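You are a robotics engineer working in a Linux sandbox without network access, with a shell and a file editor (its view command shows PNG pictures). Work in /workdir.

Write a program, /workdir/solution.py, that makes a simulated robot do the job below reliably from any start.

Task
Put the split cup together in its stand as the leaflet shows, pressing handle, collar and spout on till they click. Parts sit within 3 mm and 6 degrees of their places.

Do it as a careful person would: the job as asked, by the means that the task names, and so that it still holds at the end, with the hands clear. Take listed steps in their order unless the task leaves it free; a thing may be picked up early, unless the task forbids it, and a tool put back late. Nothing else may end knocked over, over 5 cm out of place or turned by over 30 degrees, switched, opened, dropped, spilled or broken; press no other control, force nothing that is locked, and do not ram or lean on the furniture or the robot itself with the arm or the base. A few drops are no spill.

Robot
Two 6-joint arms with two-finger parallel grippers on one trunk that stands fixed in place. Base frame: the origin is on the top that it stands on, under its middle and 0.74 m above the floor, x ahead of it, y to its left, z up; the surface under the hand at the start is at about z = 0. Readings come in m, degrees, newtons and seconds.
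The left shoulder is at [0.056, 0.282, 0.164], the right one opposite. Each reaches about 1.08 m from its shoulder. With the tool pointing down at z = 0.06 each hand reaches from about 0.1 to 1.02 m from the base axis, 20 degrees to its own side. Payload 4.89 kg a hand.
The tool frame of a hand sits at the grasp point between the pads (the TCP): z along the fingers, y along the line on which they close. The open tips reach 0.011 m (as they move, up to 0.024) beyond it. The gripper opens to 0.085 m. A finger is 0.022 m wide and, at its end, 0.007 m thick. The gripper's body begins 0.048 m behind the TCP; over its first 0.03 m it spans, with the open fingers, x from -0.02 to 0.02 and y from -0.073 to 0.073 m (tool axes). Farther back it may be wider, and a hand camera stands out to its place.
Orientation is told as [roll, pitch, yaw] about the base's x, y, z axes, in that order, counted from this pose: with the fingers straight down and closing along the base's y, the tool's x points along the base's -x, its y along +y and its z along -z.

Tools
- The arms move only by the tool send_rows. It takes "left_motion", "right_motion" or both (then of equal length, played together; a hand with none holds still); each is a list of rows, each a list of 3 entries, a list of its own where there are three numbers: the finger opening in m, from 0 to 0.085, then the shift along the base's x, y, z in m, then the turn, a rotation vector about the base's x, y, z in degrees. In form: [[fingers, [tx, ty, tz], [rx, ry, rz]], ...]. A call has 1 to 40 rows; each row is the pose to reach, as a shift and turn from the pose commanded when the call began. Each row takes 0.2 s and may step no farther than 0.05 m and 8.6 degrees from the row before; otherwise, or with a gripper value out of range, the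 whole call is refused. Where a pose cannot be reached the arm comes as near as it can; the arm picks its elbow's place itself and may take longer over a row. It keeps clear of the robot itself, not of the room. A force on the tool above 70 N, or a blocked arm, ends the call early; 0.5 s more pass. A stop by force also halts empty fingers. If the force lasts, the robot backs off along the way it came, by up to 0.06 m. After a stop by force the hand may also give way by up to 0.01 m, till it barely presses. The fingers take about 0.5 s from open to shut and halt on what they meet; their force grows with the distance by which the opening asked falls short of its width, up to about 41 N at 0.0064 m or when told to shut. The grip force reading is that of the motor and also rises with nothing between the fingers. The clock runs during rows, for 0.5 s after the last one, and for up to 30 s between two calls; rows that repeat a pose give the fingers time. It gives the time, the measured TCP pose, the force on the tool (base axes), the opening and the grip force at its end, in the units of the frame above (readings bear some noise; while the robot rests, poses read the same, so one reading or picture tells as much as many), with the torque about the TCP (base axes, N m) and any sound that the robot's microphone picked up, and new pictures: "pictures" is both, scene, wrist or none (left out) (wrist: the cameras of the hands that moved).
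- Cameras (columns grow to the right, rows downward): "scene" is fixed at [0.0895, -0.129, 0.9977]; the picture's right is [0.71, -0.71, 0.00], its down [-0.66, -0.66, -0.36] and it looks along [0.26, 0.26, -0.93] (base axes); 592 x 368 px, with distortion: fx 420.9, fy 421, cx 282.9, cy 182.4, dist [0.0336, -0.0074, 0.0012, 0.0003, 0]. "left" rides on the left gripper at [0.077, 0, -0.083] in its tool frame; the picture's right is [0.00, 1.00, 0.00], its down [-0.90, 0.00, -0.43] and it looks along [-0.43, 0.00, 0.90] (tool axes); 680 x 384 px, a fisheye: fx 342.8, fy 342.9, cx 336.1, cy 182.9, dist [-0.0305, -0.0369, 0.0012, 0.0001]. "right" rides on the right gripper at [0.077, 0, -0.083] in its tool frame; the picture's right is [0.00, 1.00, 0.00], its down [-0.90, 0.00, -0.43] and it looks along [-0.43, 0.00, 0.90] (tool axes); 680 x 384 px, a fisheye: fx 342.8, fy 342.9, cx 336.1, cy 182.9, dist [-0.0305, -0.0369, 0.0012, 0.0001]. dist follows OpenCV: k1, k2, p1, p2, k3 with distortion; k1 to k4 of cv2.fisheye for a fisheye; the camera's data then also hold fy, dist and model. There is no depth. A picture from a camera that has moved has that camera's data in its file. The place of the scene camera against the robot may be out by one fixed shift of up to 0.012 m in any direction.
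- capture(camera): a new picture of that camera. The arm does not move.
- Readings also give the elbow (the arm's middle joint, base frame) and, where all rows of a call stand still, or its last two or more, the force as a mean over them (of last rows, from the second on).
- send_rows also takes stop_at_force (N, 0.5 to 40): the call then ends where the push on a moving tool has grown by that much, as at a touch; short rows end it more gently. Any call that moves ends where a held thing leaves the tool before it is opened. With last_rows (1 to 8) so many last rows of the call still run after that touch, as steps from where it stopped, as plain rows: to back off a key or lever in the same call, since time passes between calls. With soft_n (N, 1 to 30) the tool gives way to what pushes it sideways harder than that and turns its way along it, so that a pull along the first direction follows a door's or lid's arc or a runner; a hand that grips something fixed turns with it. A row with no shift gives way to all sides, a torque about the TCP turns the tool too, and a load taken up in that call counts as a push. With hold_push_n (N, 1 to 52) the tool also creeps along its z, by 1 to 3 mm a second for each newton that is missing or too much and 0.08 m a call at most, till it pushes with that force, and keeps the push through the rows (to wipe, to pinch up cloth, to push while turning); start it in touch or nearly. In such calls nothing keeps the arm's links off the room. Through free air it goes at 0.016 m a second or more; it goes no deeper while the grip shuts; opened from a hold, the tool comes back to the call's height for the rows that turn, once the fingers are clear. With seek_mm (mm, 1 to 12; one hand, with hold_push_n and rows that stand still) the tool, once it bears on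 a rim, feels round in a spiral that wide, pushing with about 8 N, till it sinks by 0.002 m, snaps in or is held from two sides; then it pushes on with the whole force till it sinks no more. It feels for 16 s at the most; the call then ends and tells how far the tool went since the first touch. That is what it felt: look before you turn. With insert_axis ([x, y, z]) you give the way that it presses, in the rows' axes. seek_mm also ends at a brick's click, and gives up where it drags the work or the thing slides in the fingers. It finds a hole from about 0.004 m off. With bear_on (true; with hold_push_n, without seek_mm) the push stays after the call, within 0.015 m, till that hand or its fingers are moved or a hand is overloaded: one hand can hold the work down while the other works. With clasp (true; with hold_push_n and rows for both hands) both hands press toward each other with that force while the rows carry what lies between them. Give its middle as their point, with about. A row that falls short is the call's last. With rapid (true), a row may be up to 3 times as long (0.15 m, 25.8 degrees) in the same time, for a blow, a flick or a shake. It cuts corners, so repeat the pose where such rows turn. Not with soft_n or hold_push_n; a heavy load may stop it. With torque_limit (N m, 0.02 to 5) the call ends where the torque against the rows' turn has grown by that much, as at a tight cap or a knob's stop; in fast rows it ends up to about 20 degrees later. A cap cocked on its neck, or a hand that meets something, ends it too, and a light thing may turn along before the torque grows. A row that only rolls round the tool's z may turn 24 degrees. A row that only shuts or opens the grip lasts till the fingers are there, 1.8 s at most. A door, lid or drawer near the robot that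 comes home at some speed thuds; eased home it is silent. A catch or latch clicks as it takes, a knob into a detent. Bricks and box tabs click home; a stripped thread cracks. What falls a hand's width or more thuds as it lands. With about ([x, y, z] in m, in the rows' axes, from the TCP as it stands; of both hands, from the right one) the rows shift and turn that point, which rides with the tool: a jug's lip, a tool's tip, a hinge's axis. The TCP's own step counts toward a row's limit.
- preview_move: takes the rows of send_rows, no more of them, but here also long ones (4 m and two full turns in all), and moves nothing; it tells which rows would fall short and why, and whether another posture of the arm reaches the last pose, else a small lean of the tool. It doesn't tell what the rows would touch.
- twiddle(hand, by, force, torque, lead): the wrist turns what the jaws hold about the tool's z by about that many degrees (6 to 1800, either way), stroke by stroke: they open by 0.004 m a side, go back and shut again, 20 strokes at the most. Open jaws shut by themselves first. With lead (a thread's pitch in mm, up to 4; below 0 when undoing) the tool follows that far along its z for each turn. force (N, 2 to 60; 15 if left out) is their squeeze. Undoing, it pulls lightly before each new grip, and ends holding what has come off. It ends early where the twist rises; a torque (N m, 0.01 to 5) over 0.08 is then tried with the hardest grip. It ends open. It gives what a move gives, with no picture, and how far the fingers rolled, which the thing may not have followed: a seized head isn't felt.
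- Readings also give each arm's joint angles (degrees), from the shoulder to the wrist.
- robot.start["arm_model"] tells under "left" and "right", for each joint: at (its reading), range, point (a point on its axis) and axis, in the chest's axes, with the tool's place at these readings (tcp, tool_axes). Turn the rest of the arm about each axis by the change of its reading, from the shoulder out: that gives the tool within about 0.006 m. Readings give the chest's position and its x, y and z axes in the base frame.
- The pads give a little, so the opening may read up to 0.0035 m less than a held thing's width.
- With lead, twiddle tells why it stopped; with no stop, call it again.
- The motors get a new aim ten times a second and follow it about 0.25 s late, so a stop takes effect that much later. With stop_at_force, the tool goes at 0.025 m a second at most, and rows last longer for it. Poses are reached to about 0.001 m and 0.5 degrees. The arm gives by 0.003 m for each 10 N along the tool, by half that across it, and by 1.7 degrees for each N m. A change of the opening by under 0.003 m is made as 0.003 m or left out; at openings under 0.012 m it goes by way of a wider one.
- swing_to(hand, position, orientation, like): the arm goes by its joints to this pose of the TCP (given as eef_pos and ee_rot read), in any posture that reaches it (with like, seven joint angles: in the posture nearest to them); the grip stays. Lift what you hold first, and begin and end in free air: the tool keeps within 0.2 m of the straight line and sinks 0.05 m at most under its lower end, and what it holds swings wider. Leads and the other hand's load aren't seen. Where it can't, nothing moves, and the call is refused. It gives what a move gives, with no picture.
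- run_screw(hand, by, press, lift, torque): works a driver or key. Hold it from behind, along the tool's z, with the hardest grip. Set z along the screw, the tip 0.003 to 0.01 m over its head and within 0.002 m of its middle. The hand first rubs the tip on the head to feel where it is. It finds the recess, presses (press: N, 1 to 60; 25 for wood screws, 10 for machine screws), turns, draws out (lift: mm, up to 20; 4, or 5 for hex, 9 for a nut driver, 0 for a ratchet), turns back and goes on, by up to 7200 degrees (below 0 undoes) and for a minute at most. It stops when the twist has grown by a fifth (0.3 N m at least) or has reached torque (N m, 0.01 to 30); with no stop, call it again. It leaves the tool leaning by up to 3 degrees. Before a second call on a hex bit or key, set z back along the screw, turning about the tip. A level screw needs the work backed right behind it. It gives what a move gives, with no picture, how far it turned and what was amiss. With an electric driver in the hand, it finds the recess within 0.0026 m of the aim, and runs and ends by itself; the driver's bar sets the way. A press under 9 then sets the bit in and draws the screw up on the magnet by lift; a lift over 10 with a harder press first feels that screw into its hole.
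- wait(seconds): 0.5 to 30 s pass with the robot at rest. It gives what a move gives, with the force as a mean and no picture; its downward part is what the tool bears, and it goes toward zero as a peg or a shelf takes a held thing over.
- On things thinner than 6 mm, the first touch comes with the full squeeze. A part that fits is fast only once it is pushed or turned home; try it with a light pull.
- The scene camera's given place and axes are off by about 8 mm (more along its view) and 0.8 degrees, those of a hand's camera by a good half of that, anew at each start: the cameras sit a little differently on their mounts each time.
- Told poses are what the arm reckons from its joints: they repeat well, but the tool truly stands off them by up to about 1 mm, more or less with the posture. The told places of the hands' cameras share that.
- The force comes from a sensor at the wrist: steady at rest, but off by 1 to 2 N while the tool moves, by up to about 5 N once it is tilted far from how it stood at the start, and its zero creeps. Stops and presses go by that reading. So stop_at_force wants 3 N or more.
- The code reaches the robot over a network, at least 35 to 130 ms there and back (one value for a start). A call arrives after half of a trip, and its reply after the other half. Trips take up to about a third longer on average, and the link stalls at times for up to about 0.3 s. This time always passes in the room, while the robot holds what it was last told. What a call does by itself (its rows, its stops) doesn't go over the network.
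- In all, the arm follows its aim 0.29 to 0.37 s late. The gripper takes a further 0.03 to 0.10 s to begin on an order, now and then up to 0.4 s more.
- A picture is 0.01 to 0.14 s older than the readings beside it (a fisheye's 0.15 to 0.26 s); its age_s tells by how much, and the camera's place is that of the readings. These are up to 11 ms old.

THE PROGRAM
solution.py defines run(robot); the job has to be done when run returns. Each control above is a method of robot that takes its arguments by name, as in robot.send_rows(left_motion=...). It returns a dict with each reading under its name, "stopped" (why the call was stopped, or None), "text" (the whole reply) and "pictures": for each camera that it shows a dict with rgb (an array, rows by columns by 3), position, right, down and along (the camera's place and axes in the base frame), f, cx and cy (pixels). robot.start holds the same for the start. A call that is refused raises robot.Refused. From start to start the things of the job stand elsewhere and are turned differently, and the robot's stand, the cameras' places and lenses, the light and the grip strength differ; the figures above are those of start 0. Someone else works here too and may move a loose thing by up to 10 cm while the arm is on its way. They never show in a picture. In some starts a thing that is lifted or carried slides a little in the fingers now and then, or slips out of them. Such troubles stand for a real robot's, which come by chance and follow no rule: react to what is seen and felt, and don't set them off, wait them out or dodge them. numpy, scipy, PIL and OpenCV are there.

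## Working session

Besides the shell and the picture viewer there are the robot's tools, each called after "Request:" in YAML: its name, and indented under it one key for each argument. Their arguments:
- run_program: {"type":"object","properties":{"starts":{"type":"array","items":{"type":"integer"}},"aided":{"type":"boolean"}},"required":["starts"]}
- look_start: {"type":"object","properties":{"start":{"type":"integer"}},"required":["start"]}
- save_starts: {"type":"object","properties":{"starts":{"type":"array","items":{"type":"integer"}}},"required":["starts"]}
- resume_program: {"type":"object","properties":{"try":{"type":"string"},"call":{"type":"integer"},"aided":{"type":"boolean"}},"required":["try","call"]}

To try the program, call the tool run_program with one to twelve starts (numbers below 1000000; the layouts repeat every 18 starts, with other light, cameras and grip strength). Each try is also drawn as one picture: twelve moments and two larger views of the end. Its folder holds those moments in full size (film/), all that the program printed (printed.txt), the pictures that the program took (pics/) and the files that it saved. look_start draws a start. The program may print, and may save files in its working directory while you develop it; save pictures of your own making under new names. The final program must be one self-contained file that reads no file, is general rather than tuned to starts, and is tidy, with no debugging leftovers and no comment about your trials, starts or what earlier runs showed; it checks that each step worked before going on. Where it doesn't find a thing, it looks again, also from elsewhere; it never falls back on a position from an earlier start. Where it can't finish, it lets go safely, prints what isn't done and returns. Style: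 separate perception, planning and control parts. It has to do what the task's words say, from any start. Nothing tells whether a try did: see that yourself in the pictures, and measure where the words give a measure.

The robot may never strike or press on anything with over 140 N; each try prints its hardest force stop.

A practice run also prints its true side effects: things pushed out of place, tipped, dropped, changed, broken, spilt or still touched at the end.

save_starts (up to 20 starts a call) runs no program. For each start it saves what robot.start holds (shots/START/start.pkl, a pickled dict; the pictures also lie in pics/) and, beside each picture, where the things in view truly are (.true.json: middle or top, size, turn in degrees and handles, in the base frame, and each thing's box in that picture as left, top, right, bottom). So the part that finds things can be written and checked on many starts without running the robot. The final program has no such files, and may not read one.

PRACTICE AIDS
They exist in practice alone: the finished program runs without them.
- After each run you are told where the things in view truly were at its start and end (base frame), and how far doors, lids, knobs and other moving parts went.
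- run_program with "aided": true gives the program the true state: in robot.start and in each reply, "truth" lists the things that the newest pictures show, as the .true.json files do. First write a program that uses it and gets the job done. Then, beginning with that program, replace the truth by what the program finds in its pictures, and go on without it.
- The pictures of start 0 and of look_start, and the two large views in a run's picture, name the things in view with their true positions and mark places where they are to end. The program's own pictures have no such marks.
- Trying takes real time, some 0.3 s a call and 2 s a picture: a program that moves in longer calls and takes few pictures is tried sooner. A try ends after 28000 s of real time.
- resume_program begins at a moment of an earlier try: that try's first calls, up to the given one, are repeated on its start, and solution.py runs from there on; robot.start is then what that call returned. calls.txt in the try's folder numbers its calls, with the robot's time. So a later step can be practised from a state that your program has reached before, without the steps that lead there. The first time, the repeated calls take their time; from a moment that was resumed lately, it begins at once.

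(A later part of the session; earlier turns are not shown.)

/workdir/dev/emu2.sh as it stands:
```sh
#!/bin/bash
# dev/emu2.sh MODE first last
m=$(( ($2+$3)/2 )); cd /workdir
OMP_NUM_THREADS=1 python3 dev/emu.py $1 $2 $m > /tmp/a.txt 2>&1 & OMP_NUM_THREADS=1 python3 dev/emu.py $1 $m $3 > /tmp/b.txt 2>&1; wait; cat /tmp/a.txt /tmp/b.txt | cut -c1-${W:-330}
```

```bash
cd /workdir; cat src/55_grasps.py src/70_control.py
```

```text
# ======================================================================================
# Planning, part 2: the leaflet's steps, and the ways to hold and press each part
# ======================================================================================

@dataclass
class Step:
    kind: str
    mate: str               # what takes the part
    seats: list             # where it may end in the mate's frame; all of them look the same
    entry: float            # the height over its seat at which it first meets what takes it
    let_go: float = 0.0     # the height from which it slides home by itself
    clicks: bool = False

    @property
    def deep_enough(self):
        """The height over its seat under which the part is surely in."""
        return max(self.let_go + 2.5 * MM, 0.55 * self.entry * self.clicks)


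def groove(kind, offset):
    """A divider's step. It fits either way round and either way up."""
    flips = (np.eye(4), shift(z=75 * MM) @ turn(X, 180))
    seats = [shift(0, offset * MM, 4 * MM) @ turn(Z, yaw) @ flip for yaw in (0, 180) for flip in flips]
    return Step(kind, "cup", seats, 76 * MM, let_go=20 * MM)


def any_yaw(height):
    return [shift(z=height * MM) @ turn(Z, yaw) for yaw in range(0, 360, 30)]


LEAFLET = [
    Step("cup", "stand", [np.eye(4)], 20 * MM),
    groove("long divider", 0),
    groove("medium divider", 13), groove("medium divider", -13),
    groove("short divider", 26), groove("short divider", -26),
    Step("handle", "cup", [shift(56.7 * MM, 0, 36 * MM)], 24 * MM, clicks=True),
    Step("collar", "cup", any_yaw(72), 8 * MM, clicks=True),
    Step("spout", "cup", [shift(-56.3 * MM, 0, 36 * MM)], 28 * MM, clicks=True),
    Step("lid", "collar", any_yaw(9), 7 * MM),
]


def nearest_seat(step, seats, pose):
    """The seat that takes the least turning from this pose; a round part needs none about its axis."""
    seat = min(seats, key=lambda seat: apart(seat, pose)[1])
    return seat @ turn(Z, heading((inverse(seat) @ pose)[:3, 0])) if step.kind in ("collar", "lid") else seat


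def off_seat(step, seat, pose):
    """How far the part's middle is over its seat and to the side of it, and by what angle the part is turned."""
    offset = carry(pose, SHAPES[step.kind].middle) - carry(seat, SHAPES[step.kind].middle)
    return offset[2], np.hypot(*offset[:2]), apart(seat, pose)[1]


def is_in(step, seats, pose, highest):
    """Whether a part at this pose is in line with a seat and no higher over it than this."""
    height, aside, angle = off_seat(step, nearest_seat(step, seats, pose), pose)
    return -4 * MM < height < highest and aside < 2.5 * MM and angle < 4


@dataclass(eq=False)
class Grasp:
    pose: np.ndarray        # the tool in the part's frame
    width: float
    opening: float
    cost: float = 0.0


ALL_ROUND = range(0, 360, 15)


def pinches(point, across, approach, width, depths, leans=(0,), cost=0.0, spare=9):
    """Grasps at a point, in mm, with the tips this far beyond it. The camera may be on either side."""
    grasps = []
    for depth, lean, side in itertools.product(depths, leans, (1, -1)):
        along, closing = turn(across, lean)[:3, :3] @ unit(approach), side * unit(across)
        origin = np.array(point) * MM + along * (depth * MM - fingertip(width * MM))
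        pose = pose_of(origin, np.column_stack([np.cross(closing, along), closing, along]))
        grasps.append(Grasp(pose, width * MM, min((width + spare) * MM, WIDE), cost + (depths[0] - depth) / 20))
    return grasps


def radial(angle):
    return turn(Z, angle)[:3, 0]


def grasps_of(kind):
    """Batches of grasps; those that hold the part best cost least."""
    fan = (0, -15, 15, -30, 30, -45, 45)
    if kind == "cup":
        for side in (1, -1):
            yield pinches((0, side * 40.9, 70), Y, -Z, 4.7, [10], fan)
        for x, width in ((57, 20), (-57, 16)):
            yield pinches((x, 0, 46), Y, -Z, width, [7], ALL_ROUND, 0.5)
        yield pinches((-57, 0, 46), Z, X, 28, [7], ALL_ROUND, 0.5)
        yield pinches((57, 0, 30.3), Z, X, 59.5, [7], ALL_ROUND, 0.5)
        yield pinches((56, 0, 10), Y, Z, 6, [8], fan, 0.5)
    elif kind == "handle":
        for z in (-3, -10):
            yield pinches((44.45, 0, z), X, -Z, 14.5, [6, 3, 0, -2.5], ALL_ROUND, abs(z) / 40)
            yield pinches((44.45, 0, z), Y, -Z, 17.2, [5], ALL_ROUND, 0.1)
        for x in (21, 15, 27):
            yield pinches((x, 0, 29), Z, X, 10, [6, 3, 0, -2.5], ALL_ROUND, abs(x - 21) / 40)
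            yield pinches((x, 0, 29), Y, -Z, 18, [6], ALL_ROUND, 0.1)
        for x, z, across, width in ((44.45, 6.15, Z, 55.7), (0, 17.15, Z, 33.7), (20.5, 29, X, 63)):
            yield pinches((x, 0, z), across, Y, width, [4, 1], ALL_ROUND, 1.5, spare=12)
    elif kind == "collar":
        for angle in range(0, 360, 30):
            yield pinches(40.4 * radial(angle) + 12 * Z, radial(angle), -Z, 15, [3.5], fan[:3])
            yield pinches(40.4 * radial(angle) + 8 * Z, radial(angle), Z, 15, [6], fan[:3], 0.2)
            yield pinches(41 * radial(angle) + 8 * Z, Z, -radial(angle), 16, [6], fan[:5], 0.5)
    elif kind == "spout":
        for side in (1, -1):
            yield pinches((2, side * 14.9, 62.5), (-0.204, side * 0.979, 0), -Z, 3, [3.2], fan[:3])
            yield pinches((-19, side * 6, 60.4), Z, -side * Y, 10.5, [5, 2], fan, 0.7)
        for across, approach, width in ((X, Y, 14), (Y, X, 15.4)):
            yield pinches((0, 0, 36), across, approach, width, [6, 3, 0], ALL_ROUND, 0.5)
            yield pinches((0, 0, 10), across, approach, 9, [4, 1], ALL_ROUND, 0.8)
    elif kind == "lid":
        for angle in range(0, 180, 30):
            yield pinches((0, 0, 28), radial(angle), -Z, 23.4, [10, 5], ALL_ROUND, spare=14)
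            yield pinches((0, 0, 8.5), radial(angle), Z, 78.2, [5, 2], fan[:3], 0.5)
        for angle in range(0, 360, 30):
            yield pinches(29 * radial(angle) + 5 * Z, Z, -radial(angle), 10, [6], cost=0.5)
    else:
        length = 2 * SHAPES[kind].high[0] / MM
        for side, aside in itertools.product((1, -1), (0, 15, -15)):
            yield pinches((aside, 0, 37.5 + side * 29.5), Y, -side * Z, 3, [8], fan, abs(aside) / 30)
            yield pinches((side * (length / 2 - 8), 0, 37.5 + aside), Y, -side * X, 3, [8], fan, 0.3 + abs(aside) / 30)
            for across, width, height in ((X, length, 75), (Z, 75, length)):
                outward = side * np.cross(across, Y)
                yield pinches(37.5 * Z + 1.2 * aside * outward, across, side * Y, width, [9, 5, 2.2], fan[:5],
                              0.3 + abs(aside) / 100, spare=14)
                yield pinches(37.5 * Z + (height / 2 - 7) * outward + aside / 3 * Y, across, -outward, width, [6], fan,
                              1.5 + abs(aside) / 100)


def clear_of_part(kind, grasp):
    """Whether the open gripper has room at this grasp, with no corner of the part poking into it."""
    part, gripper = [Body(kind, np.eye(4))], hand_bodies(grasp.pose, grasp.opening)
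    return clearances(gripper, part, 2 * MM)[0] > 1.5 * MM and clearances(part, gripper, 2 * MM)[0] > -MM


@functools.lru_cache(maxsize=None)
def usable_grasps(kind):
    return [grasp for batch in grasps_of(kind) for grasp in batch if clear_of_part(kind, grasp)]


def presses_of(kind):
    """Ways to set the fingertips on top of a seated part."""
    if kind == "collar":
        return [press for angle in range(0, 180, 30)
                for press in pinches((0, 0, 16), radial(angle), -Z, 72, [0], spare=0)]
    if kind == "spout":
        return pinches((4, 0, 67.3), Y, -Z, 21, [0], spare=0)
    top = (3.5, 0, 34) if kind == "handle" else (0, 0, SHAPES[kind].high[2] / MM)
    return [] if kind == "cup" else [press for across in (X, Y) for press in pinches(top, across, -Z, 0, [0], spare=0)]


def touches_of(part, random):
    """Ways to bring the shut fingertips just over flat spots of a part as it lies; those over its middle cost least."""
    eye, points = part.middle + Z, random.permutation(carry(part.pose, part.shape.flesh))
    patches = points[:, None] + [np.zeros(3), *(3.5 * MM * radial(angle) for angle in range(0, 360, 45))]
    rays = unit(patches - eye)
    depths = np.minimum(cast(eye, rays.reshape(-1, 3), [(part.shape, part.pose)])[0], 2).reshape(len(points), -1)
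    tops = (eye + rays[:, 0] * depths[:, :1])[np.argsort(np.ptp(depths, axis=1) > 3 * MM, kind="stable")]
    for top, yaw, lean in itertools.product(tops[:20], range(0, 360, 30), (0, 25, -25, 50, -50)):
        attitude = turn(Z, yaw) @ turn(Y, 180 + lean)
        tool = moved(attitude, top + 4 * MM * Z - carry(attitude, (-np.sign(lean) * 11 * MM, 0, fingertip(0))))
        yield Grasp(inverse(part.pose) @ tool, 0.0, 0.0, np.hypot(*(top - points.mean(0))[:2]) / (20 * MM))


# ======================================================================================
# Control: turning poses into rows, and reading the robot
# ======================================================================================

class Mishap(Exception):
    """A move went wrong in a way that a new look and a new plan may mend."""


class NoWay(Mishap):
    """A move was not begun, as no clear way was found for it."""


class Stuck(Exception):
    """The job can't be carried further."""


class Driver:
    """Sends the moves. It listens for a click, and keeps an estimate of each hand's commanded pose, its aim."""
    STEP, TURN = 35 * MM, 6.5

    def __init__(self, robot):
        self.robot, self.reading = robot, robot.start
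        self.opening = {hand: min(self.gap(hand), WIDE) for hand in HANDS}
        self.aim = {hand: self.tool(hand) for hand in HANDS}
        self.gripping, self.clicked, self.blocked_at = set(), False, {hand: [] for hand in HANDS}
        chest = pose_of(robot.start["chest position"], np.transpose(robot.start["chest axes"]))
        self.arms = {hand: Arm(robot.start["arm_model"][hand], chest) for hand in HANDS}

    def tool(self, hand):
        axes = Rotation.from_euler("xyz", self.reading[hand + "_ee_rot"], degrees=True).as_matrix()
        return pose_of(self.reading[hand + "_eef_pos"], axes * [-1, 1, -1])

    def joints(self, hand):
        return np.array(self.reading[hand + "_joint angles"])[self.arms[hand].real]

    def gap(self, hand):
        return self.reading[hand + "_finger_gap"]

    def holds(self, hand):
        return hand in self.gripping and self.gap(hand) > 1.2 * MM

    def note(self, reading):
        self.reading = reading
        heard = [line for line in reading["text"].splitlines() if line.startswith("heard")]
        self.clicked |= any("snap" in line or "click" in line for line in heard)

    def send(self, hand, poses, **options):
        """One call with a row for each pose. Returns why it was stopped, or None."""
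        aim = self.aim[hand]
        rows = [[self.opening[hand], (pose[:3, 3] - aim[:3, 3]).tolist(),
                 Rotation.from_matrix(pose[:3, :3] @ aim[:3, :3].T).as_rotvec(degrees=True).tolist()] for pose in poses]
        try:
            self.note(self.robot.send_rows(**{hand + "_motion": rows}, **options))
        except self.robot.Refused as refusal:
            raise Mishap(f"a move was refused: {refusal}") from None
        distance, angle = apart(self.tool(hand), poses[-1])
        followed = not self.reading["stopped"] and distance < 2 * MM and angle < 1.5
        self.aim[hand] = between(poses[-1], self.tool(hand), 0.35 if followed else 1)
        return self.reading["stopped"]

    def rows_along(self, hand, path, step):
        """Poses for the rows of a move along the path, which starts and ends gently."""
        path = [self.aim[hand], *path]
        legs = [max(np.divide(apart(a, b), (step, self.TURN))) + 1e-6 for a, b in zip(path, path[1:])]
        lengths = np.cumsum([0, *legs])
        count = int(lengths[-1]) + 3
        speeds = np.minimum(np.minimum(np.arange(1, count + 1), np.arange(count, 0, -1)), 2.5)
        speeds = np.r_[speeds[:count // 2], np.full(max(0, int(np.ceil(lengths[-1] - speeds.sum() / 2.5))), 2.5),
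                       speeds[count // 2:]]
        marks = np.interp(np.cumsum(speeds) * lengths[-1] / speeds.sum(), lengths, np.arange(len(path)))
        return [between(path[int(m)], path[min(int(m) + 1, len(path) - 1)], m % 1) for m in marks]

    def follow(self, hand, path, step=STEP, **options):
        """Moves along the path in as few calls as the limits allow. Returns why it was stopped, or None."""
        rows = self.rows_along(hand, path, step)
        while rows:
            count = len(list(itertools.takewhile(lambda pose: apart(self.aim[hand], pose)[1] < 120, rows[:38])))
            stopped = self.send(hand, rows[:count] + 2 * [rows[count - 1]], **options)
            if hand in self.gripping and not self.holds(hand):
                raise Mishap("the part slipped out of the fingers")
            if stopped:
                return stopped
            distance, angle = apart(self.tool(hand), rows[count - 1])
            if distance > 10 * MM or angle > 4:
                return "the arm fell short"
            rows = rows[count:]
        return None

    def move(self, hand, path, step=STEP):
        """Moves along a path that should be free. If it runs into something, it comes a little way back."""
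        way = [self.aim[hand], *path]
        stopped = self.follow(hand, path, step) if path else None
        if stopped and "blocked" in stopped:
            self.blocked_at[hand].append(self.joints(hand))
            reached = int(np.argmin([np.divide(apart(pose, self.tool(hand)), (step, self.TURN)).sum() for pose in way]))
            self.follow(hand, way[max(reached - 4, 0):max(reached, 1)][::-1], 10 * MM)
        if stopped:
            raise Mishap(f"the {hand} arm did not get through ({stopped})")

    def back_off(self, hand, distance=STANDOFF):
        """Draws the empty hand back along its fingers; the robot may stop once as they come free."""
        goal = backed_off(self.aim[hand], distance)
        if self.follow(hand, [goal], 10 * MM):
            self.move(hand, [goal], 10 * MM)

    def trim(self, hand, tool, point):
        """Creeps on till the point, which rides with the tool, reads as where this tool pose puts it."""
        self.move(hand, [tool], 4 * MM)
        for _ in range(4):
            error = carry(tool, point) - carry(self.tool(hand), point)
            if np.hypot(*error[:2]) < 0.25 * MM:
                return
            self.send(hand, 2 * [moved(self.aim[hand], 0.7 * error * [1, 1, 0])])

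    def feel(self, hand, way, force, step=5 * MM):
        """Shifts the tool slowly by this vector. Returns whether it met something first."""
        stopped = self.follow(hand, [moved(self.aim[hand], way)], step, stop_at_force=force)
        if stopped and not any(word in stopped for word in ("force", "blocked")):
            raise Mishap(stopped)
        return bool(stopped)

    def fingers(self, hand, opening):
        self.opening[hand] = float(opening)
        self.gripping.discard(hand)
        self.send(hand, 3 * [self.aim[hand]])

    def grip(self, hand):
        self.fingers(hand, 0)
        self.gripping.add(hand)

    def push(self, hand, force):
        """Presses along the fingers with the force for a few seconds."""
        self.send(hand, 15 * [self.aim[hand]], hold_push_n=force)

    def wipe(self, hand, way, force):
        """Bears down with the force, then shifts the tool slowly by this vector while it keeps that up."""
        rows = 8 * [self.aim[hand]] + self.rows_along(hand, [moved(self.aim[hand], way)], 4 * MM)
        self.send(hand, rows + 2 * rows[-1:], hold_push_n=force, insert_axis=[0, 0, -1])

    def seek(self, hand):
        """Feels round for the way down with what the hand holds."""
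        self.send(hand, 3 * [self.aim[hand]], hold_push_n=8, seek_mm=3, insert_axis=[0, 0, -1])

    def rest(self):
        self.note(self.robot.wait(seconds=0.5))

    def pictures(self, hands):
        """Lets the arms come to rest, then takes these hands' pictures."""
        self.rest()
        return [np.asarray(self.robot.capture(camera=hand)["pictures"][hand]["rgb"]) for hand in hands]
```

```bash
cd /workdir; cat src/60_planner.py; diff -r dev/src_backup_036 src | head -150
```

```text
# ======================================================================================
# Planning, part 3: postures, routes, grasps and viewpoints that keep clear of things
# ======================================================================================

STANDOFF, LIFT, HOVER, CRUISE = 50 * MM, 45 * MM, 6 * MM, 0.13
HORIZON, SLACK, MOST_LEAN, EASY_REACH, BASE_ROOM = 15 * MM, 4 * MM, 65, 0.68, 0.105


def backed_off(tool, distance=STANDOFF):
    return tool @ shift(z=-distance)


def raised(pose, height):
    return moved(pose, height * Z)


def lean_of(tool):
    return angle_between(tool[:3, 2], -Z)


def camera_pose(target, azimuth, slant, distance, offset=0):
    """A camera that sees the target along a line this far from the vertical, offset degrees toward the fingers."""
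    level = turn(Z, azimuth)
    sight = (level @ turn(Y, -slant))[:3, :3] @ -Z
    axes = (level @ turn(Y, offset - slant))[:3, :3] @ np.column_stack([Y, X, -Z])
    return pose_of(target - distance * sight, axes)


def hand_bodies(tool, gap, load=None):
    """A gripper at this pose and what it holds, as bodies in the base frame."""
    return [Body("gripper", tool, shape=gripper_shape(gap))] + ([Body(load.kind, tool @ load.pose)] if load else [])


def clearances(movers, bodies, horizon=HORIZON):
    """For each body, how far the movers are from it, if that is under the horizon."""
    least = np.full(len(bodies), horizon)
    for mover, (k, body) in itertools.product(movers, enumerate(bodies)):
        local, shape = inverse(body.pose) @ mover.pose, mover.shape
        if body.shape.clearance(carry(local, [shape.middle]), np.array([shape.radius]), horizon) < horizon:
            least[k] = body.shape.clearance(carry(local, shape.skin), np.zeros(len(shape.skin)), least[k])
    return least


def refuges_of(arm):
    """Postures in which an arm can wait: first in front of its shoulder, then higher and farther to its own side."""
    base, side = arm.points[0] * [1, 1, 0], np.sign(arm.points[0, 1])
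    tools = [pose_of(base) @ turn(Z, side * swing) @ shift(0.36, -side * 0.135, height) @ turn(Y, 180)
             for swing in (0, 20, 50, 85) for height in (0.27, 0.42)]
    return [joints for joints in map(arm.solve, tools) if joints is not None]


@dataclass
class Handover:
    """The giver holds the part at this pose, and the other hand takes it with this grasp."""
    pose: np.ndarray
    grasp: Grasp


class Planner:
    def __init__(self, driver, scene, cameras):
        self.driver, self.scene, self.cameras, self.arms = driver, scene, cameras, driver.arms
        self.refuges = {hand: refuges_of(arm) for hand, arm in self.arms.items()}
        self.spurned, self.random = Counter(), np.random.default_rng(0)

    # ---- postures ----

    def arms_gap(self, hand, joints, other_joints, close=False):
        """How much more than they need the two arms keep apart. If close, the grippers are left to a finer test."""
        arm, other = self.arms[hand], self.arms[OTHER[hand]]
        gaps = cdist(arm.balls(joints), other.balls(other_joints)) - arm.radii[:, None] - other.radii
        return gaps[~(close & (arm.link == 6)[:, None] & (other.link == 6))].min() - 12 * MM

    def link_gaps(self, hand, joints, bodies):
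        """How far the links keep from each body, from each other and from where they have been blocked before."""
        arm = self.arms[hand]
        centres, links = arm.balls(joints), (arm.link > 0) & (arm.link < 6)
        gaps = [body.shape.clearance(carry(inverse(body.pose), centres[links]), arm.radii[links], SLACK)
                for body in bodies]
        gaps += [(np.abs(joints - blocked)[:3].max() - 3) * 5 * MM for blocked in self.driver.blocked_at[hand]]
        return np.array([*gaps, arm.self_clearance(centres) + SLACK])

    def base_gap(self, points):
        """How far the points keep out of the square round each arm's base in which nothing can be raised."""
        return min(np.abs(points - arm.points[0])[:, :2].max(1).min() for arm in self.arms.values()) - BASE_ROOM

    def load_gap(self, hand, joints):
        """How far what the hand holds keeps from the bases and from the upper arm."""
        arm, load = self.arms[hand], self.scene.load(hand)
        if load is None:
            return HORIZON
        points, upper = carry(arm.tool(joints) @ load.pose, load.shape.corners), arm.link == 1
        return min(self.base_gap(points), (cdist(points, arm.balls(joints)[upper]) - arm.radii[upper]).min())

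    def posture(self, hand, tool, gap, bodies, margin, near=None):
        """Joint angles that put the tool there with the margin all round the gripper, or None."""
        joints = self.arms[hand].solve(tool, near)
        if (joints is None or self.link_gaps(hand, joints, bodies).min() < SLACK
                or np.any(clearances(hand_bodies(tool, gap), bodies, 2 * margin) < margin)):
            return None
        return joints

    def can_make_way(self, hand, joints):
        """Whether the other arm has somewhere to wait while this one is in the posture."""
        other = OTHER[hand]
        return any(self.arms_gap(hand, joints, refuge) > SLACK
                   and self.link_gaps(other, refuge, self.scene.fixtures).min() > 0 for refuge in self.refuges[other])

    # ---- grasps ----

    def can_grasp(self, hand, grasp, pose, bodies, lift=LIFT):
        """Whether the hand can come to this grasp of a part so placed, and raise it or lower it there."""
        tool = pose @ grasp.pose
        joints = self.posture(hand, tool, grasp.opening, bodies, 1.2 * MM) if lean_of(tool) < MOST_LEAN else None
        return joints is not None and self.can_make_way(hand, joints) and all(
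            self.posture(hand, there, grasp.opening, bodies, 1.2 * MM, joints) is not None
            for there in (backed_off(tool), backed_off(tool, STANDOFF / 3), raised(tool, lift), raised(tool, lift / 3)))

    def awkwardness(self, hand, tool):
        """A cost for a leaning tool, a long reach and a wrist that is rolled far round."""
        to_base = (self.arms[hand].points[0] - tool[:3, 3]) * [1, 1, 0]
        roll = angle_between(tool[:3, 0], to_base)
        return (lean_of(tool) / 45) ** 2 + 3 * np.linalg.norm(to_base) + (roll / 180) ** 2

    def options(self, hands, grasps, poses):
        """Tuples of cost, hand, grasp and pose for holding a part at one of the poses, cheapest first."""
        def cost(hand, grasp, pose):
            return grasp.cost + self.spurned[hand, grasp] + self.awkwardness(hand, pose @ grasp.pose)

        ways = [(hand, grasp, pose) for hand, grasp, pose in itertools.product(hands, grasps, poses)
                if lean_of(pose @ grasp.pose) < MOST_LEAN]
        return sorted(((cost(*way), *way) for way in ways), key=lambda option: option[0])

    def can_fit(self, hand, grasp, step, seat, bodies):
        """Whether the hand can lower the part into the seat, and then back off till its fingers are free to shut."""
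        return (self.can_grasp(hand, grasp, raised(seat, step.let_go), bodies, step.entry - step.let_go + 15 * MM)
                and clear_of_part(step.kind, Grasp(backed_off(grasp.pose, STANDOFF - 7 * MM), 0.0, 0.0)))

    def seats_for(self, hand, grasp, step, seats, pose):
        """Yields the seats to which the hand can bring the part from this pose with this grasp, best first."""
        options = sorted(self.options([hand], [grasp], seats), key=lambda o: o[0] + apart(o[3], pose)[1] / 120)
        return (seat for *_, seat in options if self.can_fit(hand, grasp, step, seat, self.scene.bodies()))

    def ways_to_pick(self, part, step, seats):
        """Yields pairs of hand and grasp: some that can fit the part, some that can pass it on, then any others."""
        bodies = self.scene.bodies(part)
        picks = self.options(HANDS, usable_grasps(part.kind), [part.pose])
        direct = sorted(((cost + onward + apart(part.pose, seat)[1] / 120, hand, grasp, seat)
                         for cost, hand, grasp, _ in picks
                         for onward, _, _, seat in self.options([hand], [grasp], seats)), key=lambda option: option[0])

        @functools.lru_cache(maxsize=None)
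        def can_pick(hand, grasp):
            return self.can_grasp(hand, grasp, part.pose, bodies)

        def fitting(hands):
            return ((hand, grasp) for _, hand, grasp, seat in direct
                    if hand in hands and can_pick(hand, grasp) and self.can_fit(hand, grasp, step, seat, bodies))

        def lifting(hands):
            return ((hand, grasp) for _, hand, grasp, _ in picks if hand in hands and can_pick(hand, grasp))

        def passing(hands):
            ways = itertools.islice(lifting(hands), 12)
            return (way for way in ways if next(self.handovers(*way, step, seats, bodies), None))

        near = {hand for hand, arm in self.arms.items() if np.hypot(*(part.middle - arm.points[0])[:2]) < EASY_REACH}
        for hands, ways in (*itertools.product((near, set(HANDS) - near), (fitting, passing)), (HANDS, lifting)):
            yield from itertools.islice(ways(hands), 3)

    def gaps_after(self, part, way, horizon):
        return clearances([Body(part.kind, moved(part.pose, way))], self.scene.bodies(part), horizon)

    def can_slide(self, part, way, height=2 * MM):
        """Whether a part that is raised by the height can be shifted so far past all else."""
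        gaps = (self.gaps_after(part, way * k / 8 + height * Z, 2 * MM) for k in range(9))
        least = next(gaps) - 1.5 * MM
        return self.scene.inside(part.middle + way) and all(np.all(gap > least) for gap in gaps)

    def way_out(self, hand, grasp, part):
        """The shifts, slightly up and then level, that take a gripped part from beside an arm's base; else none."""
        corners, bodies = carry(part.pose, part.shape.corners), self.scene.bodies(part)
        height = max(0, BOARD_THICKNESS - corners[:, 2].min()) + 3 * MM
        ways = [length * radial(angle) for length in (0.02, 0.035, 0.05, 0.07) for angle in range(0, 360, 15)]
        ways.sort(key=lambda way: abs(self.base_gap(corners + way) - 25 * MM) + np.linalg.norm(way) / 2)
        for way in ways if self.base_gap(corners) < 0 else ():
            stages = (moved(part.pose, way * k / 3 + height * Z) for k in (3, 2, 1))
            if (self.base_gap(corners + way) > 0 and self.can_slide(part, way, height)
                    and all(self.can_grasp(hand, grasp, pose, bodies) for pose in stages)):
                return [height * Z, way]
        return []

    def shifts_for(self, part):
        """Level shifts that slide a part on the table past all else, those that leave it most room first."""
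        def room(way):
            reach = min(np.hypot(*(part.middle + way - arm.points[0])[:2]) for arm in self.arms.values())
            return self.gaps_after(part, way + 40 * MM * Z, 40 * MM).sum() - max(0.3 - reach, reach - 0.55, 0)

        ways = [length * radial(angle) for length in (0.08, 0.04) for angle in range(0, 360, 20)]
        return sorted((way for way in ways if self.can_slide(part, way)), key=room, reverse=True)

    def ways_to_drag(self, part):
        """For some pairs of hand and touch, the best shift by which they can drag a part that lies on the table."""
        bodies, ways = self.scene.bodies(part), {}
        shifts = self.shifts_for(part) if carry(part.pose, part.shape.corners)[:, 2].min() < 0.03 else []
        options = self.options(HANDS, list(touches_of(part, self.random)), [part.pose])
        touches = ((hand, touch) for _, hand, touch, _ in options
                   if clear_of_part(part.kind, touch) and self.can_grasp(hand, touch, part.pose, bodies))
        for way, (hand, touch) in itertools.product(shifts, itertools.islice(touches, 15)):
            stages = (moved(part.pose, way * k / 3) for k in (3, 2, 1))
            if len(ways) < 4 and all(self.can_grasp(hand, touch, pose, bodies) for pose in stages):
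                ways.setdefault((hand, touch), way)
        return ways

    def choose_press(self, part):
        """The nearest hand that can press on a fitted part, and how. None if there is none."""
        def effort(hand, press):
            return np.divide(apart(self.driver.tool(hand), part.pose @ press.pose), (0.1, 100)).sum()

        options = sorted(itertools.product(HANDS, presses_of(part.kind)), key=lambda option: effort(*option))
        return next((option for option in options if self.can_grasp(*option, part.seat, self.scene.bodies(part))), None)

    def free_spots(self, kind, pose):
        """Poses in this attitude at which a part can be set down on the board clear of all else."""
        pose = raised(pose, BOARD_THICKNESS - carry(pose, SHAPES[kind].corners)[:, 2].min())
        for x, y in itertools.product((-0.15, 0.14, -0.22, 0.26), (-0.07, 0, 0.07)):
            place = carry(self.scene.board.pose, (x, y, 0))
            spot = moved(pose, (place - carry(pose, SHAPES[kind].middle)) * [1, 1, 0])
            if clearances([Body(kind, raised(spot, HORIZON + MM))], self.scene.bodies()).min() >= HORIZON:
                yield spot

    def handovers(self, giver, hold, step, seats, bodies):
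        """Yields ways for the other hand to take the part in mid-air with a grasp that can fit it."""
        taker = OTHER[giver]

        def coming_to(grasp):
            return [body for back in (0, 15 * MM) for body in hand_bodies(backed_off(grasp.pose, back), grasp.opening)]

        def posture_at(hand, tool):
            joints = self.posture(hand, tool, WIDE, bodies, 20 * MM)
            return None if joints is None or self.arms[hand].solve(backed_off(tool), joints) is None else joints

        giving, tried = hand_bodies(hold.pose, hold.width) + coming_to(hold), set()
        for _, _, grasp, seat in self.options([taker], usable_grasps(step.kind), seats):
            if (grasp in tried or angle_between(grasp.pose[:3, 2], hold.pose[:3, 2]) < 55
                    or clearances(coming_to(grasp), giving).min() < SLACK
                    or not self.can_fit(taker, grasp, step, seat, bodies)):
                continue
            tried.add(grasp)
            for pose in self.meetings(giver, hold, grasp):
                postures = posture_at(giver, pose @ hold.pose), posture_at(taker, pose @ grasp.pose)
                if all(joints is not None for joints in postures) and self.arms_gap(giver, *postures, True) > SLACK:
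                    yield Handover(pose, grasp)
                    break

    def meetings(self, giver, hold, grasp):
        """Poses of a part high over the board at which each hand comes to it from its own side."""
        ways = hold.pose[:3, 2], grasp.pose[:3, 2]
        across = unit(ways[0] - ways[1])
        onward = ways[0] + ways[1] + 0.05 * np.cross(across, hold.pose[:3, 1])
        sideways = -np.sign(self.arms[giver].points[0, 1]) * Y
        axes = Rotation.align_vectors([sideways, -Z], [across, unit(onward)], weights=[np.inf, 1])[0].as_matrix()
        for pitch, roll, x, yaw in itertools.product((-20, -50, 10), (0, 20, -20), (0.36, 0.44), (0, 25, -25)):
            yield shift(x, 0, 0.23) @ turn(Z, yaw) @ turn(Y, pitch) @ turn(X, roll) @ pose_of(axes=axes)

    # ---- routes ----

    def climb(self, hand, joints, gap, load, height):
        """Yields postures that raise the tool till all that it carries is above the height, as far as it reaches."""
        arm = self.arms[hand]
        tool = arm.tool(joints)
        rise = height - min(carry(body.pose, body.shape.corners)[:, 2].min() for body in hand_bodies(tool, gap, load))
        for level in np.linspace(0, rise, int(rise / (15 * MM)) + 2)[1:] if rise > 0 else ():
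            joints = arm.solve(raised(tool, level), joints)
            if joints is None:
                return
            yield joints

    @staticmethod
    def swing(postures):
        """Close-set postures on straight lines in joint space through these."""
        path = []
        for a, b in zip(postures, postures[1:]):
            count = int(np.abs(b - a) @ [0.7, 0.7, 0.6, 0.3, 0.3, 0.15] / 1.5) + 1
            path += [a + (b - a) * (k + 1) / count for k in range(count)]
        return path

    def detours(self, hand, start, goal):
        """Yields lists of postures to pass through on the way, the plainest first."""
        arm, random = self.arms[hand], np.random.default_rng(0)
        behind = [arm.solve(backed_off(arm.tool(joints), 0.08), joints) for joints in (start, goal)]
        yield from ([], [joints for joints in behind if joints is not None], self.refuges[hand][:1])
        for _ in range(25):
            midway = start + random.uniform(0.2, 0.8, 6) * (goal - start)
            via = arm.solve(moved(arm.tool(midway), random.uniform((-0.15, -0.15, 0), (0.15, 0.15, 0.2))), midway)
            if via is not None:
                yield [via]

    def route(self, hand, goal, other_joints=None):
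        """Tool poses on a clear way to the goal posture, over the top of things; None if there is none."""
        driver, arm, other = self.driver, self.arms[hand], OTHER[hand]
        start, other_joints = driver.joints(hand), driver.joints(other) if other_joints is None else other_joints
        if np.abs(goal - start).max() < 0.3:
            return []
        load = self.scene.load(hand)
        gap = driver.gap(hand) if load else driver.opening[hand]
        other_hand = hand_bodies(self.arms[other].tool(other_joints), driver.gap(other), self.scene.load(other))
        bodies = self.scene.bodies() + other_hand

        def hand_room(joints):
            return clearances(hand_bodies(arm.tool(joints), gap, load), bodies)

        def arm_room(joints):
            return np.r_[self.link_gaps(hand, joints, bodies), self.load_gap(hand, joints),
                         self.arms_gap(hand, joints, other_joints, close=True)]

        def is_free(joints):
            return np.all(arm_room(joints) >= arm_margins) and np.all(hand_room(joints) >= hand_margins)

        if min(hand_room(goal).min(), arm_room(goal).min()) < 0:
            return None
        tightest = np.minimum(hand_room(start), hand_room(goal))
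        hand_margins, arm_margins = np.minimum(0.7 * tightest, tightest - MM), np.minimum(arm_room(start) - MM, 0)
        distance, angle = apart(arm.tool(start), arm.tool(goal))
        heights = (0,) * int(distance < 0.04 and angle < 20) + (CRUISE, CRUISE + 0.04, CRUISE + 0.1)
        climbs = [[[joints, *itertools.takewhile(is_free, self.climb(hand, joints, gap, load, height))]
                   for joints in (start, goal)] for height in heights]
        for via, (up, down) in itertools.product(self.detours(hand, start, goal), climbs):
            across = self.swing([up[-1], *via, down[-1]])
            if all(is_free(joints) for first in (4, 2, 0, 1, 3) for joints in across[first::5]):
                return [arm.tool(joints) for joints in up[1:] + across + down[-2::-1]]
        return None

    def trip(self, hand, goal, *later):
        """Pairs of hand and route that take the arm to the goal posture; None if there is no way.

        The other arm goes first, if it has to make way for that or for the later postures.
        """
        other, giving = OTHER[hand], self.scene.load(OTHER[hand]) is not None
        for waiting in [self.driver.joints(other)] + ([] if giving else self.refuges[other]):
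            if all(self.arms_gap(hand, joints, waiting, close=giving) > 0 for joints in (goal, *later)):
                retreat = self.route(other, waiting)
                route = None if retreat is None else self.route(hand, goal, waiting)
                if route is not None:
                    return [(other, retreat), (hand, route)]
        return None

    # ---- viewpoints ----

    def lookout(self, hand, target, azimuth, slant, distance, offset=0):
        """A clear posture for such a look at the target, or None."""
        tool = camera_pose(target, azimuth, slant, distance, offset) @ inverse(self.cameras[hand].pose)
        return self.posture(hand, tool, WIDE, self.scene.bodies(), 20 * MM)

    def bearings(self, target):
        """Pairs of hand and azimuth for a look at the target, the handiest first."""
        bases = {hand: arm.points[0] for hand, arm in self.arms.items()}
        return [(hand, heading(target - bases[hand]) + swing)
                for hand in sorted(HANDS, key=lambda hand: np.linalg.norm(target - bases[hand]))
                for swing in (30, -30, 60, -60, 0, 90, -90, 135, -135, 180)]

    def watching(self, hand, tools, gap, shape, pose):
        """Postures from which the hand sees a part that the other hand works on at these tool poses, best first."""
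        worker, now = OTHER[hand], self.driver.joints(hand)
        working = [joints for joints in (self.arms[worker].solve(tool) for tool in tools) if joints is not None]
        points = carry(pose, shape.flesh[:60])
        target, first_eye = points.mean(0), (tools[0] @ self.cameras[worker].pose)[:3, 3]
        placed = [(shape, pose), (gripper_shape(gap), tools[0])]
        placed += [(body.shape, body.pose) for body in self.scene.bodies()]

        def worth(joints):
            camera = self.arms[hand].tool(joints) @ self.cameras[hand].pose
            eye = camera[:3, 3]
            if angle_between(camera[:3, 2], target - eye) > 20:
                return -1
            seen = np.mean(cast(eye, unit(points - eye), placed)[3] == 0)
            crossing = abs(np.sin((heading(eye - target) - heading(first_eye - target)) * DEG))
            return (seen * (0.4 + 0.6 * min(crossing, 0.8)) * (0.25 / np.linalg.norm(eye - target)) ** 0.5
                    - np.abs(joints - now).sum() / 3000 + 0.1 * (joints is now))

        ahead = heading(target - self.arms[hand].points[0])
        options = [self.lookout(hand, target, ahead + swing, slant, distance, 6)
                   for swing in range(-100, 101, 20) for slant in (45, 60) for distance in (0.24, 0.3)]
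        options = [joints for joints in options + [now] if joints is not None
                   and all(self.arms_gap(hand, joints, other) > SLACK for other in working)]
        return sorted(options, key=worth, reverse=True)
diff -r dev/src_backup_036/10_shapes.py src/10_shapes.py
64c64
< # The board with its holders, in the frame of the stand that is fixed on it.
---
> # The board with its holders, in the frame of the stand as it is set out on it.
diff -r dev/src_backup_036/40_scene.py src/40_scene.py
34c34
<     """The stand and what is fixed with it, the loose parts, the fitted ones and the one in a hand."""
---
>     """The stand and what lies round it, the loose parts, the fitted ones and the one in a hand."""
37c37
<         self.stand = self.held = self.last_seen = None
---
>         self.stand = self.board = self.held = self.last_seen = None
57c57
<         if self.stand is None:
---
>         if self.board is None:
59c59
<         local = carry(inverse(self.stand.pose), points)
---
>         local = carry(inverse(self.board.pose), points)
63,64c63,84
<         self.stand, self.last_seen = stand.expect(None), stand.middle
<         self.fixtures[1:] = [stand, Body("board", stand.pose), Body("room", stand.pose)]
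---
>         self.stand, self.board, self.last_seen = stand.expect(None), Body("board", stand.pose), stand.middle
>         self.fixtures[1:] = [stand, self.board, Body("room", stand.pose)]
> 
>     def follow_stand(self, views):
>         """If the pictures show that the stand has been shifted, notes that for it and for all that it carries."""
>         old, around = self.stand.pose, self.in_sight(self.stand, *self.fitted)
> 
>         def tried_at(pose):
>             yaw = wrap(2 * heading((inverse(old) @ pose)[:3, 0])) / 2
>             pose = moved(old @ turn(Z, yaw), (pose - old)[:3, 3] * [1, 1, 0])
>             load = [Body(part.kind, pose @ inverse(old) @ part.pose) for part in self.fitted]
>             trial = Body("stand", pose).expect_resting(0.05, 5, 8, 0.2)
>             fit(views, [trial], around + load, COARSE, swaying(views, 1))
>             return merit(views, trial, around + load) * (trial.support > 0.45), trial.pose
> 
>         guesses = sorted((guess for view in views for guess in resting_guesses(view, "stand", around, self.inside)
>                           if apart(old, guess[1])[0] < 0.15), key=lambda guess: -guess[0])
>         worth, pose = max(map(tried_at, [old] + [pose for _, pose in guesses[:8]]), key=lambda trial: trial[0])
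>         if worth > 0 and np.any(np.array(apart(old, pose)) > (2.5 * MM, 2)):
>             self.stand.pose, way = pose, pose @ inverse(old)
>             for part in self.fitted:
>                 part.pose, part.seat = way @ part.pose, way @ part.seat
diff -r dev/src_backup_036/50_arm.py src/50_arm.py
18c18
<         self.low, self.high = np.array(model["range"])[self.real].T + [[5], [-5]]
---
>         self.low, self.high = np.array(model["range"])[self.real].T + [[3], [-3]]
diff -r dev/src_backup_036/55_grasps.py src/55_grasps.py
106a107,108
>         for x, z, across, width in ((44.45, 6.15, Z, 55.7), (0, 17.15, Z, 33.7), (20.5, 29, X, 63)):
>             yield pinches((x, 0, z), across, Y, width, [4, 1], ALL_ROUND, 1.5, spare=12)
160,165c162,169
< def touches_of(part):
<     """Ways to bring the shut fingertips just over a part as it lies; those over its middle cost least."""
<     eye, points = part.middle + Z, carry(part.pose, part.shape.flesh)
<     rays = unit(points[:20] - eye)
<     tops = eye + rays * cast(eye, rays, [(part.shape, part.pose)])[0][:, None]
<     for top, yaw, lean in itertools.product(tops, range(0, 360, 30), (0, 25, -25, 50, -50)):
---
> def touches_of(part, random):
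>     """Ways to bring the shut fingertips just over flat spots of a part as it lies; those over its middle cost least."""
>     eye, points = part.middle + Z, random.permutation(carry(part.pose, part.shape.flesh))
>     patches = points[:, None] + [np.zeros(3), *(3.5 * MM * radial(angle) for angle in range(0, 360, 45))]
>     rays = unit(patches - eye)
>     depths = np.minimum(cast(eye, rays.reshape(-1, 3), [(part.shape, part.pose)])[0], 2).reshape(len(points), -1)
>     tops = (eye + rays[:, 0] * depths[:, :1])[np.argsort(np.ptp(depths, axis=1) > 3 * MM, kind="stable")]
>     for top, yaw, lean in itertools.product(tops[:20], range(0, 360, 30), (0, 25, -25, 50, -50)):
diff -r dev/src_backup_036/60_planner.py src/60_planner.py
65c65
<         self.spurned = Counter()
---
>         self.spurned, self.random = Counter(), np.random.default_rng(0)
136c136,138
<         return self.can_grasp(hand, grasp, raised(seat, step.let_go), bodies, step.entry - step.let_go + 15 * MM)
---
>         """Whether the hand can lower the part into the seat, and then back off till its fingers are free to shut."""
>         return (self.can_grasp(hand, grasp, raised(seat, step.let_go), bodies, step.entry - step.let_go + 15 * MM)
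>                 and clear_of_part(step.kind, Grasp(backed_off(grasp.pose, STANDOFF - 7 * MM), 0.0, 0.0)))
205c207,208
<         touches = ((hand, touch) for _, hand, touch, _ in self.options(HANDS, list(touches_of(part)), [part.pose])
---
>         options = self.options(HANDS, list(touches_of(part, self.random)), [part.pose])
>         touches = ((hand, touch) for _, hand, touch, _ in options
225c228
<             place = carry(self.scene.stand.pose, (x, y, 0))
---
>             place = carry(self.scene.board.pose, (x, y, 0))
diff -r dev/src_backup_036/70_control.py src/70_control.py
138,139c138,140
<         """Shifts the tool slowly by this vector while it bears down with the force."""
<         self.follow(hand, [moved(self.aim[hand], way)], 4 * MM, hold_push_n=force, insert_axis=[0, 0, -1])
---
>         """Bears down with the force, then shifts the tool slowly by this vector while it keeps that up."""
>         rows = 8 * [self.aim[hand]] + self.rows_along(hand, [moved(self.aim[hand], way)], 4 * MM)
>         self.send(hand, rows + 2 * rows[-1:], hold_push_n=force, insert_axis=[0, 0, -1])
diff -r dev/src_backup_036/80_job.py src/80_job.py
107a108,112
>     def check_stand(self):
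>         """Looks whether the stand is still where it was."""
>         self.park(*HANDS)
>         self.scene.follow_stand(self.look_over(self.scene.stand.middle))
> 
111c116
<         grid = carry(scene.stand.pose, [(x, y, 0) for y in (0, -0.2, 0.12) for x in (-0.22, 0.22, 0, -0.4, 0.4)])
---
>         grid = carry(scene.board.pose, [(x, y, 0) for y in (0, -0.2, 0.12) for x in (-0.22, 0.22, 0, -0.4, 0.4)])
194a200
>             self.check_stand()
377a384
>             self.check_stand()
```

```bash
cd /workdir; W=220 dev/emu2.sh plain 0 18
```

```text
0 L0 ok 21s   {'HO-han': 1}
1 L1 ok 15s   {'HO-han': 1}
2 L2 ok 13s   {'HO-han': 1}
3 L3 ok 12s   
4 L4 ok 20s   {'HO-han': 1}
5 L5 ok 16s   
6 L6 ok 16s   
7 L7 ok 18s   
8 L8 ok 16s   
9 L9 ok 21s   {'HO-han': 1}
10 L10 ok 12s   
11 L11 ok 13s   {'OUT handle [0.169 0.286 0.018] [-18. -30.]': 1}
12 L12 ok 13s   
13 L13 ok 17s   {'OUT handle [0.188 0.429 0.018] [43. 25.]': 1, 'HO-han': 1}
14 L14 ok 14s   {'HO-han': 1}
15 L15 ok 18s   {'OUT handle [0.167 0.376 0.018] [ 48. -13.]': 1}
16 L16 ok 19s   {'HO-han': 1}
17 L17 ok 15s   
```

```bash
cd /workdir; W=260 dev/emu2.sh move 0 36
```

```text
0 L0 ok 23s lid moved to [ 0.507 -0.043  0.025]  {'HO-han': 1}
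1 L1 ok 18s handle moved to [0.158 0.324 0.009]  {'OUT handle [0.158 0.324 0.009] [ 43. -25.]': 1, 'HO-han': 1}
2 L2 ok 20s lid moved to [ 0.499 -0.09   0.025]  {'HO-han': 1}
3 L3 ok 20s lid moved to [ 0.466 -0.085  0.025]  
4 L4 ok 19s collar moved to [0.443 0.235 0.017]  {'HO-han': 1}
5 L5 ok 20s collar moved to [0.321 0.213 0.017]  
6 L6 ok 24s handle moved to [0.155 0.192 0.009]  {'HO-han': 1}
7 L7 ok 21s lid moved to [ 0.44  -0.146  0.025]  
8 L8 ok 11s collar moved to [0.393 0.311 0.017]  
9 L9 ok 15s handle moved to [0.303 0.261 0.018]  {'HO-han': 1}
10 L10 ok 15s lid moved to [0.498 0.11  0.025]  
11 L11 ok 20s cup moved to [0.316 0.293 0.049]  {'OUT handle [0.169 0.286 0.018] [-18. -30.]': 1}
12 L12 FAILED the collar could not be fitted 152s collar moved to [0.461 0.296 0.017] {'the collar had to be dragged clear first.': 12, 'there is no way to pass the collar to the other hand.': 2} {'DRAG': 12, 'HO-col': 2, 'PUTBACK': 2}
13 L13 ok 18s lid moved to [ 0.429 -0.039  0.025]  {'OUT handle [0.188 0.429 0.018] [43. 25.]': 1, 'HO-han': 1}
14 L14 ok 16s cup moved to [0.108 0.135 0.04 ]  {'HO-han': 1}
15 L15 ok 19s lid moved to [ 0.451 -0.053  0.025]  {'OUT handle [0.167 0.376 0.018] [ 48. -13.]': 1}
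16 L16 ok 16s collar moved to [0.444 0.273 0.017]  {'HO-han': 1}
17 L17 ok 13s collar moved to [0.418 0.203 0.017]  
18 L0 ok 25s lid moved to [0.467 0.143 0.025]  {'HO-han': 1}
19 L1 ok 15s collar moved to [0.394 0.207 0.017]  {'HO-han': 1}
20 L2 ok 21s lid moved to [ 0.448 -0.085  0.025]  {'HO-han': 1}
21 L3 ok 17s handle moved to [0.386 0.385 0.018]  {'HO-han': 1}
22 L4 ok 24s lid moved to [ 0.417 -0.042  0.025]  {'HO-han': 1}
23 L5 ok 18s cup moved to [0.276 0.292 0.049]  
24 L6 ok 26s handle moved to [0.138 0.12  0.009]  
25 L7 ok 20s collar moved to [0.41  0.137 0.017]  
26 L8 ok 13s lid moved to [0.489 0.161 0.025]  
27 L9 ok 11s cup moved to [0.205 0.117 0.049]  {'HO-han': 1}
28 L10 ok 10s collar moved to [0.484 0.136 0.017]  
29 L11 ok 15s lid moved to [ 0.416 -0.073  0.025]  {'OUT handle [0.169 0.286 0.018] [-18. -30.]': 1}
30 L12 ok 18s cup moved to [0.306 0.223 0.049]  
31 L13 ok 22s collar moved to [0.316 0.203 0.017]  {'OUT handle [0.188 0.429 0.018] [43. 25.]': 1, 'HO-han': 1}
32 L14 ok 18s lid moved to [ 0.462 -0.089  0.025]  {'HO-han': 1}
33 L15 ok 20s lid moved to [0.403 0.159 0.025]  {'OUT handle [0.167 0.376 0.018] [ 48. -13.]': 1}
34 L16 ok 19s cup moved to [0.196 0.322 0.049]  {'OUT cup [0.196 0.322 0.049] [ 43. -25.]': 1, 'HO-han': 1}
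35 L17 ok 17s cup moved to [0.277 0.154 0.049]  
```

```bash
cd /workdir; W=300 dev/emu2.sh drop 0 30
```

```text
0 L0 ok 25s short divider fell at [ 0.475 -0.295  0.011] up [0. 1. 0.]  {'HO-sho': 1, 'HO-han': 1}
1 L1 ok 18s lid fell at [0.254 0.103 0.029] up [ 0.34 -0.51 -0.79]  {'HO-han': 1, 'HO-lid': 1}
2 L2 ok 19s short divider fell at [ 0.393 -0.376  0.011] up [0. 1. 0.]  {'HO-sho': 1, 'HO-han': 1}
3 L3 ok 19s short divider fell at [ 0.469 -0.282  0.011] up [ 0. -1.  0.]  {'HO-sho': 1}
4 L4 ok 24s medium divider fell at [ 0.443 -0.212  0.011] up [0. 1. 0.]  {'HO-med': 1, 'HO-han': 1}
5 L5 ok 24s medium divider fell at [0.265 0.192 0.011] up [0. 1. 0.]  {'HO-med': 1}
6 L6 ok 19s lid fell at [0.443 0.016 0.029] up [ 0.08  0.61 -0.79]  {'HO-lid': 1}
7 L7 ok 25s short divider fell at [0.226 0.084 0.011] up [ 0. -1.  0.]  {'HO-sho': 1}
8 L8 ok 22s medium divider fell at [0.225 0.105 0.011] up [ 0. -1.  0.]  {'HO-med': 1}
9 L9 ok 19s lid fell at [ 0.533 -0.066  0.029] up [-0.41  0.46 -0.79]  {'HO-han': 1, 'HO-lid': 1}
10 L10 ok 17s medium divider fell at [ 0.461 -0.117  0.011] up [0. 1. 0.]  {'HO-med': 1}
11 L11 ok 18s collar fell at [0.429 0.256 0.057] up [ 1.    0.07 -0.  ]  {'OUT handle [0.169 0.286 0.018] [-18. -30.]': 1, 'hand:collar:>trial>work>take_stock>fingers': 3, 'hand:collar:work>take_stock>park': 1, 'HO-col': 1}
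12 L12 ok 21s medium divider fell at [ 0.222 -0.022  0.011] up [0. 1. 0.]  {'HO-med': 1}
13 L13 ok 26s short divider fell at [ 0.345 -0.06   0.011] up [ 0. -1.  0.]  {'HO-sho': 1, 'OUT handle [0.188 0.429 0.018] [43. 25.]': 1, 'HO-han': 1}
14 L14 ok 17s collar fell at [0.422 0.163 0.057] up [-0.95 -0.32 -0.  ]  {'HO-han': 1, 'HO-col': 1}
15 L15 ok 29s short divider fell at [0.369 0.178 0.011] up [ 0. -1.  0.]  {'HO-sho': 1, 'OUT handle [0.167 0.376 0.018] [ 48. -13.]': 1}
16 L16 ok 20s long divider fell at [ 0.183 -0.097  0.011] up [0. 1. 0.]  {'HO-lon': 1, 'HO-han': 1}
17 L17 ok 21s medium divider fell at [ 0.426 -0.138  0.011] up [0. 1. 0.] {'the medium divider had to be dragged clear first.': 1} {'DRAG': 1, 'HO-med': 1}
18 L0 ok 19s short divider fell at [0.454 0.14  0.011] up [ 0. -1.  0.]  {'HO-sho': 1, 'HO-han': 1}
19 L1 ok 19s long divider fell at [0.235 0.131 0.011] up [0. 1. 0.]  {'HO-lon': 1, 'HO-han': 1}
20 L2 ok 22s short divider fell at [ 0.474 -0.318  0.011] up [ 0. -1.  0.]  {'HO-sho': 1, 'HO-han': 1}
21 L3 ok 19s spout fell at [0.358 0.135 0.029] up [-0.98  0.    0.19]  {'HO-spo': 1}
22 L4 ok 23s medium divider fell at [ 0.446 -0.058  0.011] up [ 0. -1.  0.]  {'HO-med': 1, 'HO-han': 1}
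23 L5 ok 20s cup fell at [0.179 0.014 0.052] up [-0.32  0.95 -0.  ]  {'HO-cup': 1, 'link:in><lambda>>hand_over>back_off': 5, 'link:<lambda>>hand_over>park': 4}
24 L6 ok 17s spout fell at [0.407 0.351 0.019] up [ 0.22 -0.96  0.19]  {'HO-spo': 1}
25 L7 ok 26s long divider fell at [ 0.168 -0.237  0.011] up [0. 1. 0.] {'the long divider had to be dragged clear first.': 1} {'short:feel': 1, 'DRAG': 1, 'HO-lon': 1}
26 L8 ok 20s short divider fell at [ 0.467 -0.293  0.011] up [ 0. -1.  0.]  {'HO-sho': 1}
27 L9 ok 16s cup fell at [0.195 0.155 0.052] up [ 0.2  -0.98  0.  ]  {'HO-cup': 1, 'HO-han': 1}
28 L10 ok 20s medium divider fell at [0.228 0.052 0.011] up [0. 1. 0.]  {'HO-med': 1}
29 L11 ok 23s short divider fell at [ 0.328 -0.307  0.011] up [0. 1. 0.]  {'HO-sho': 1, 'OUT handle [0.169 0.286 0.018] [-18. -30.]': 1}
```

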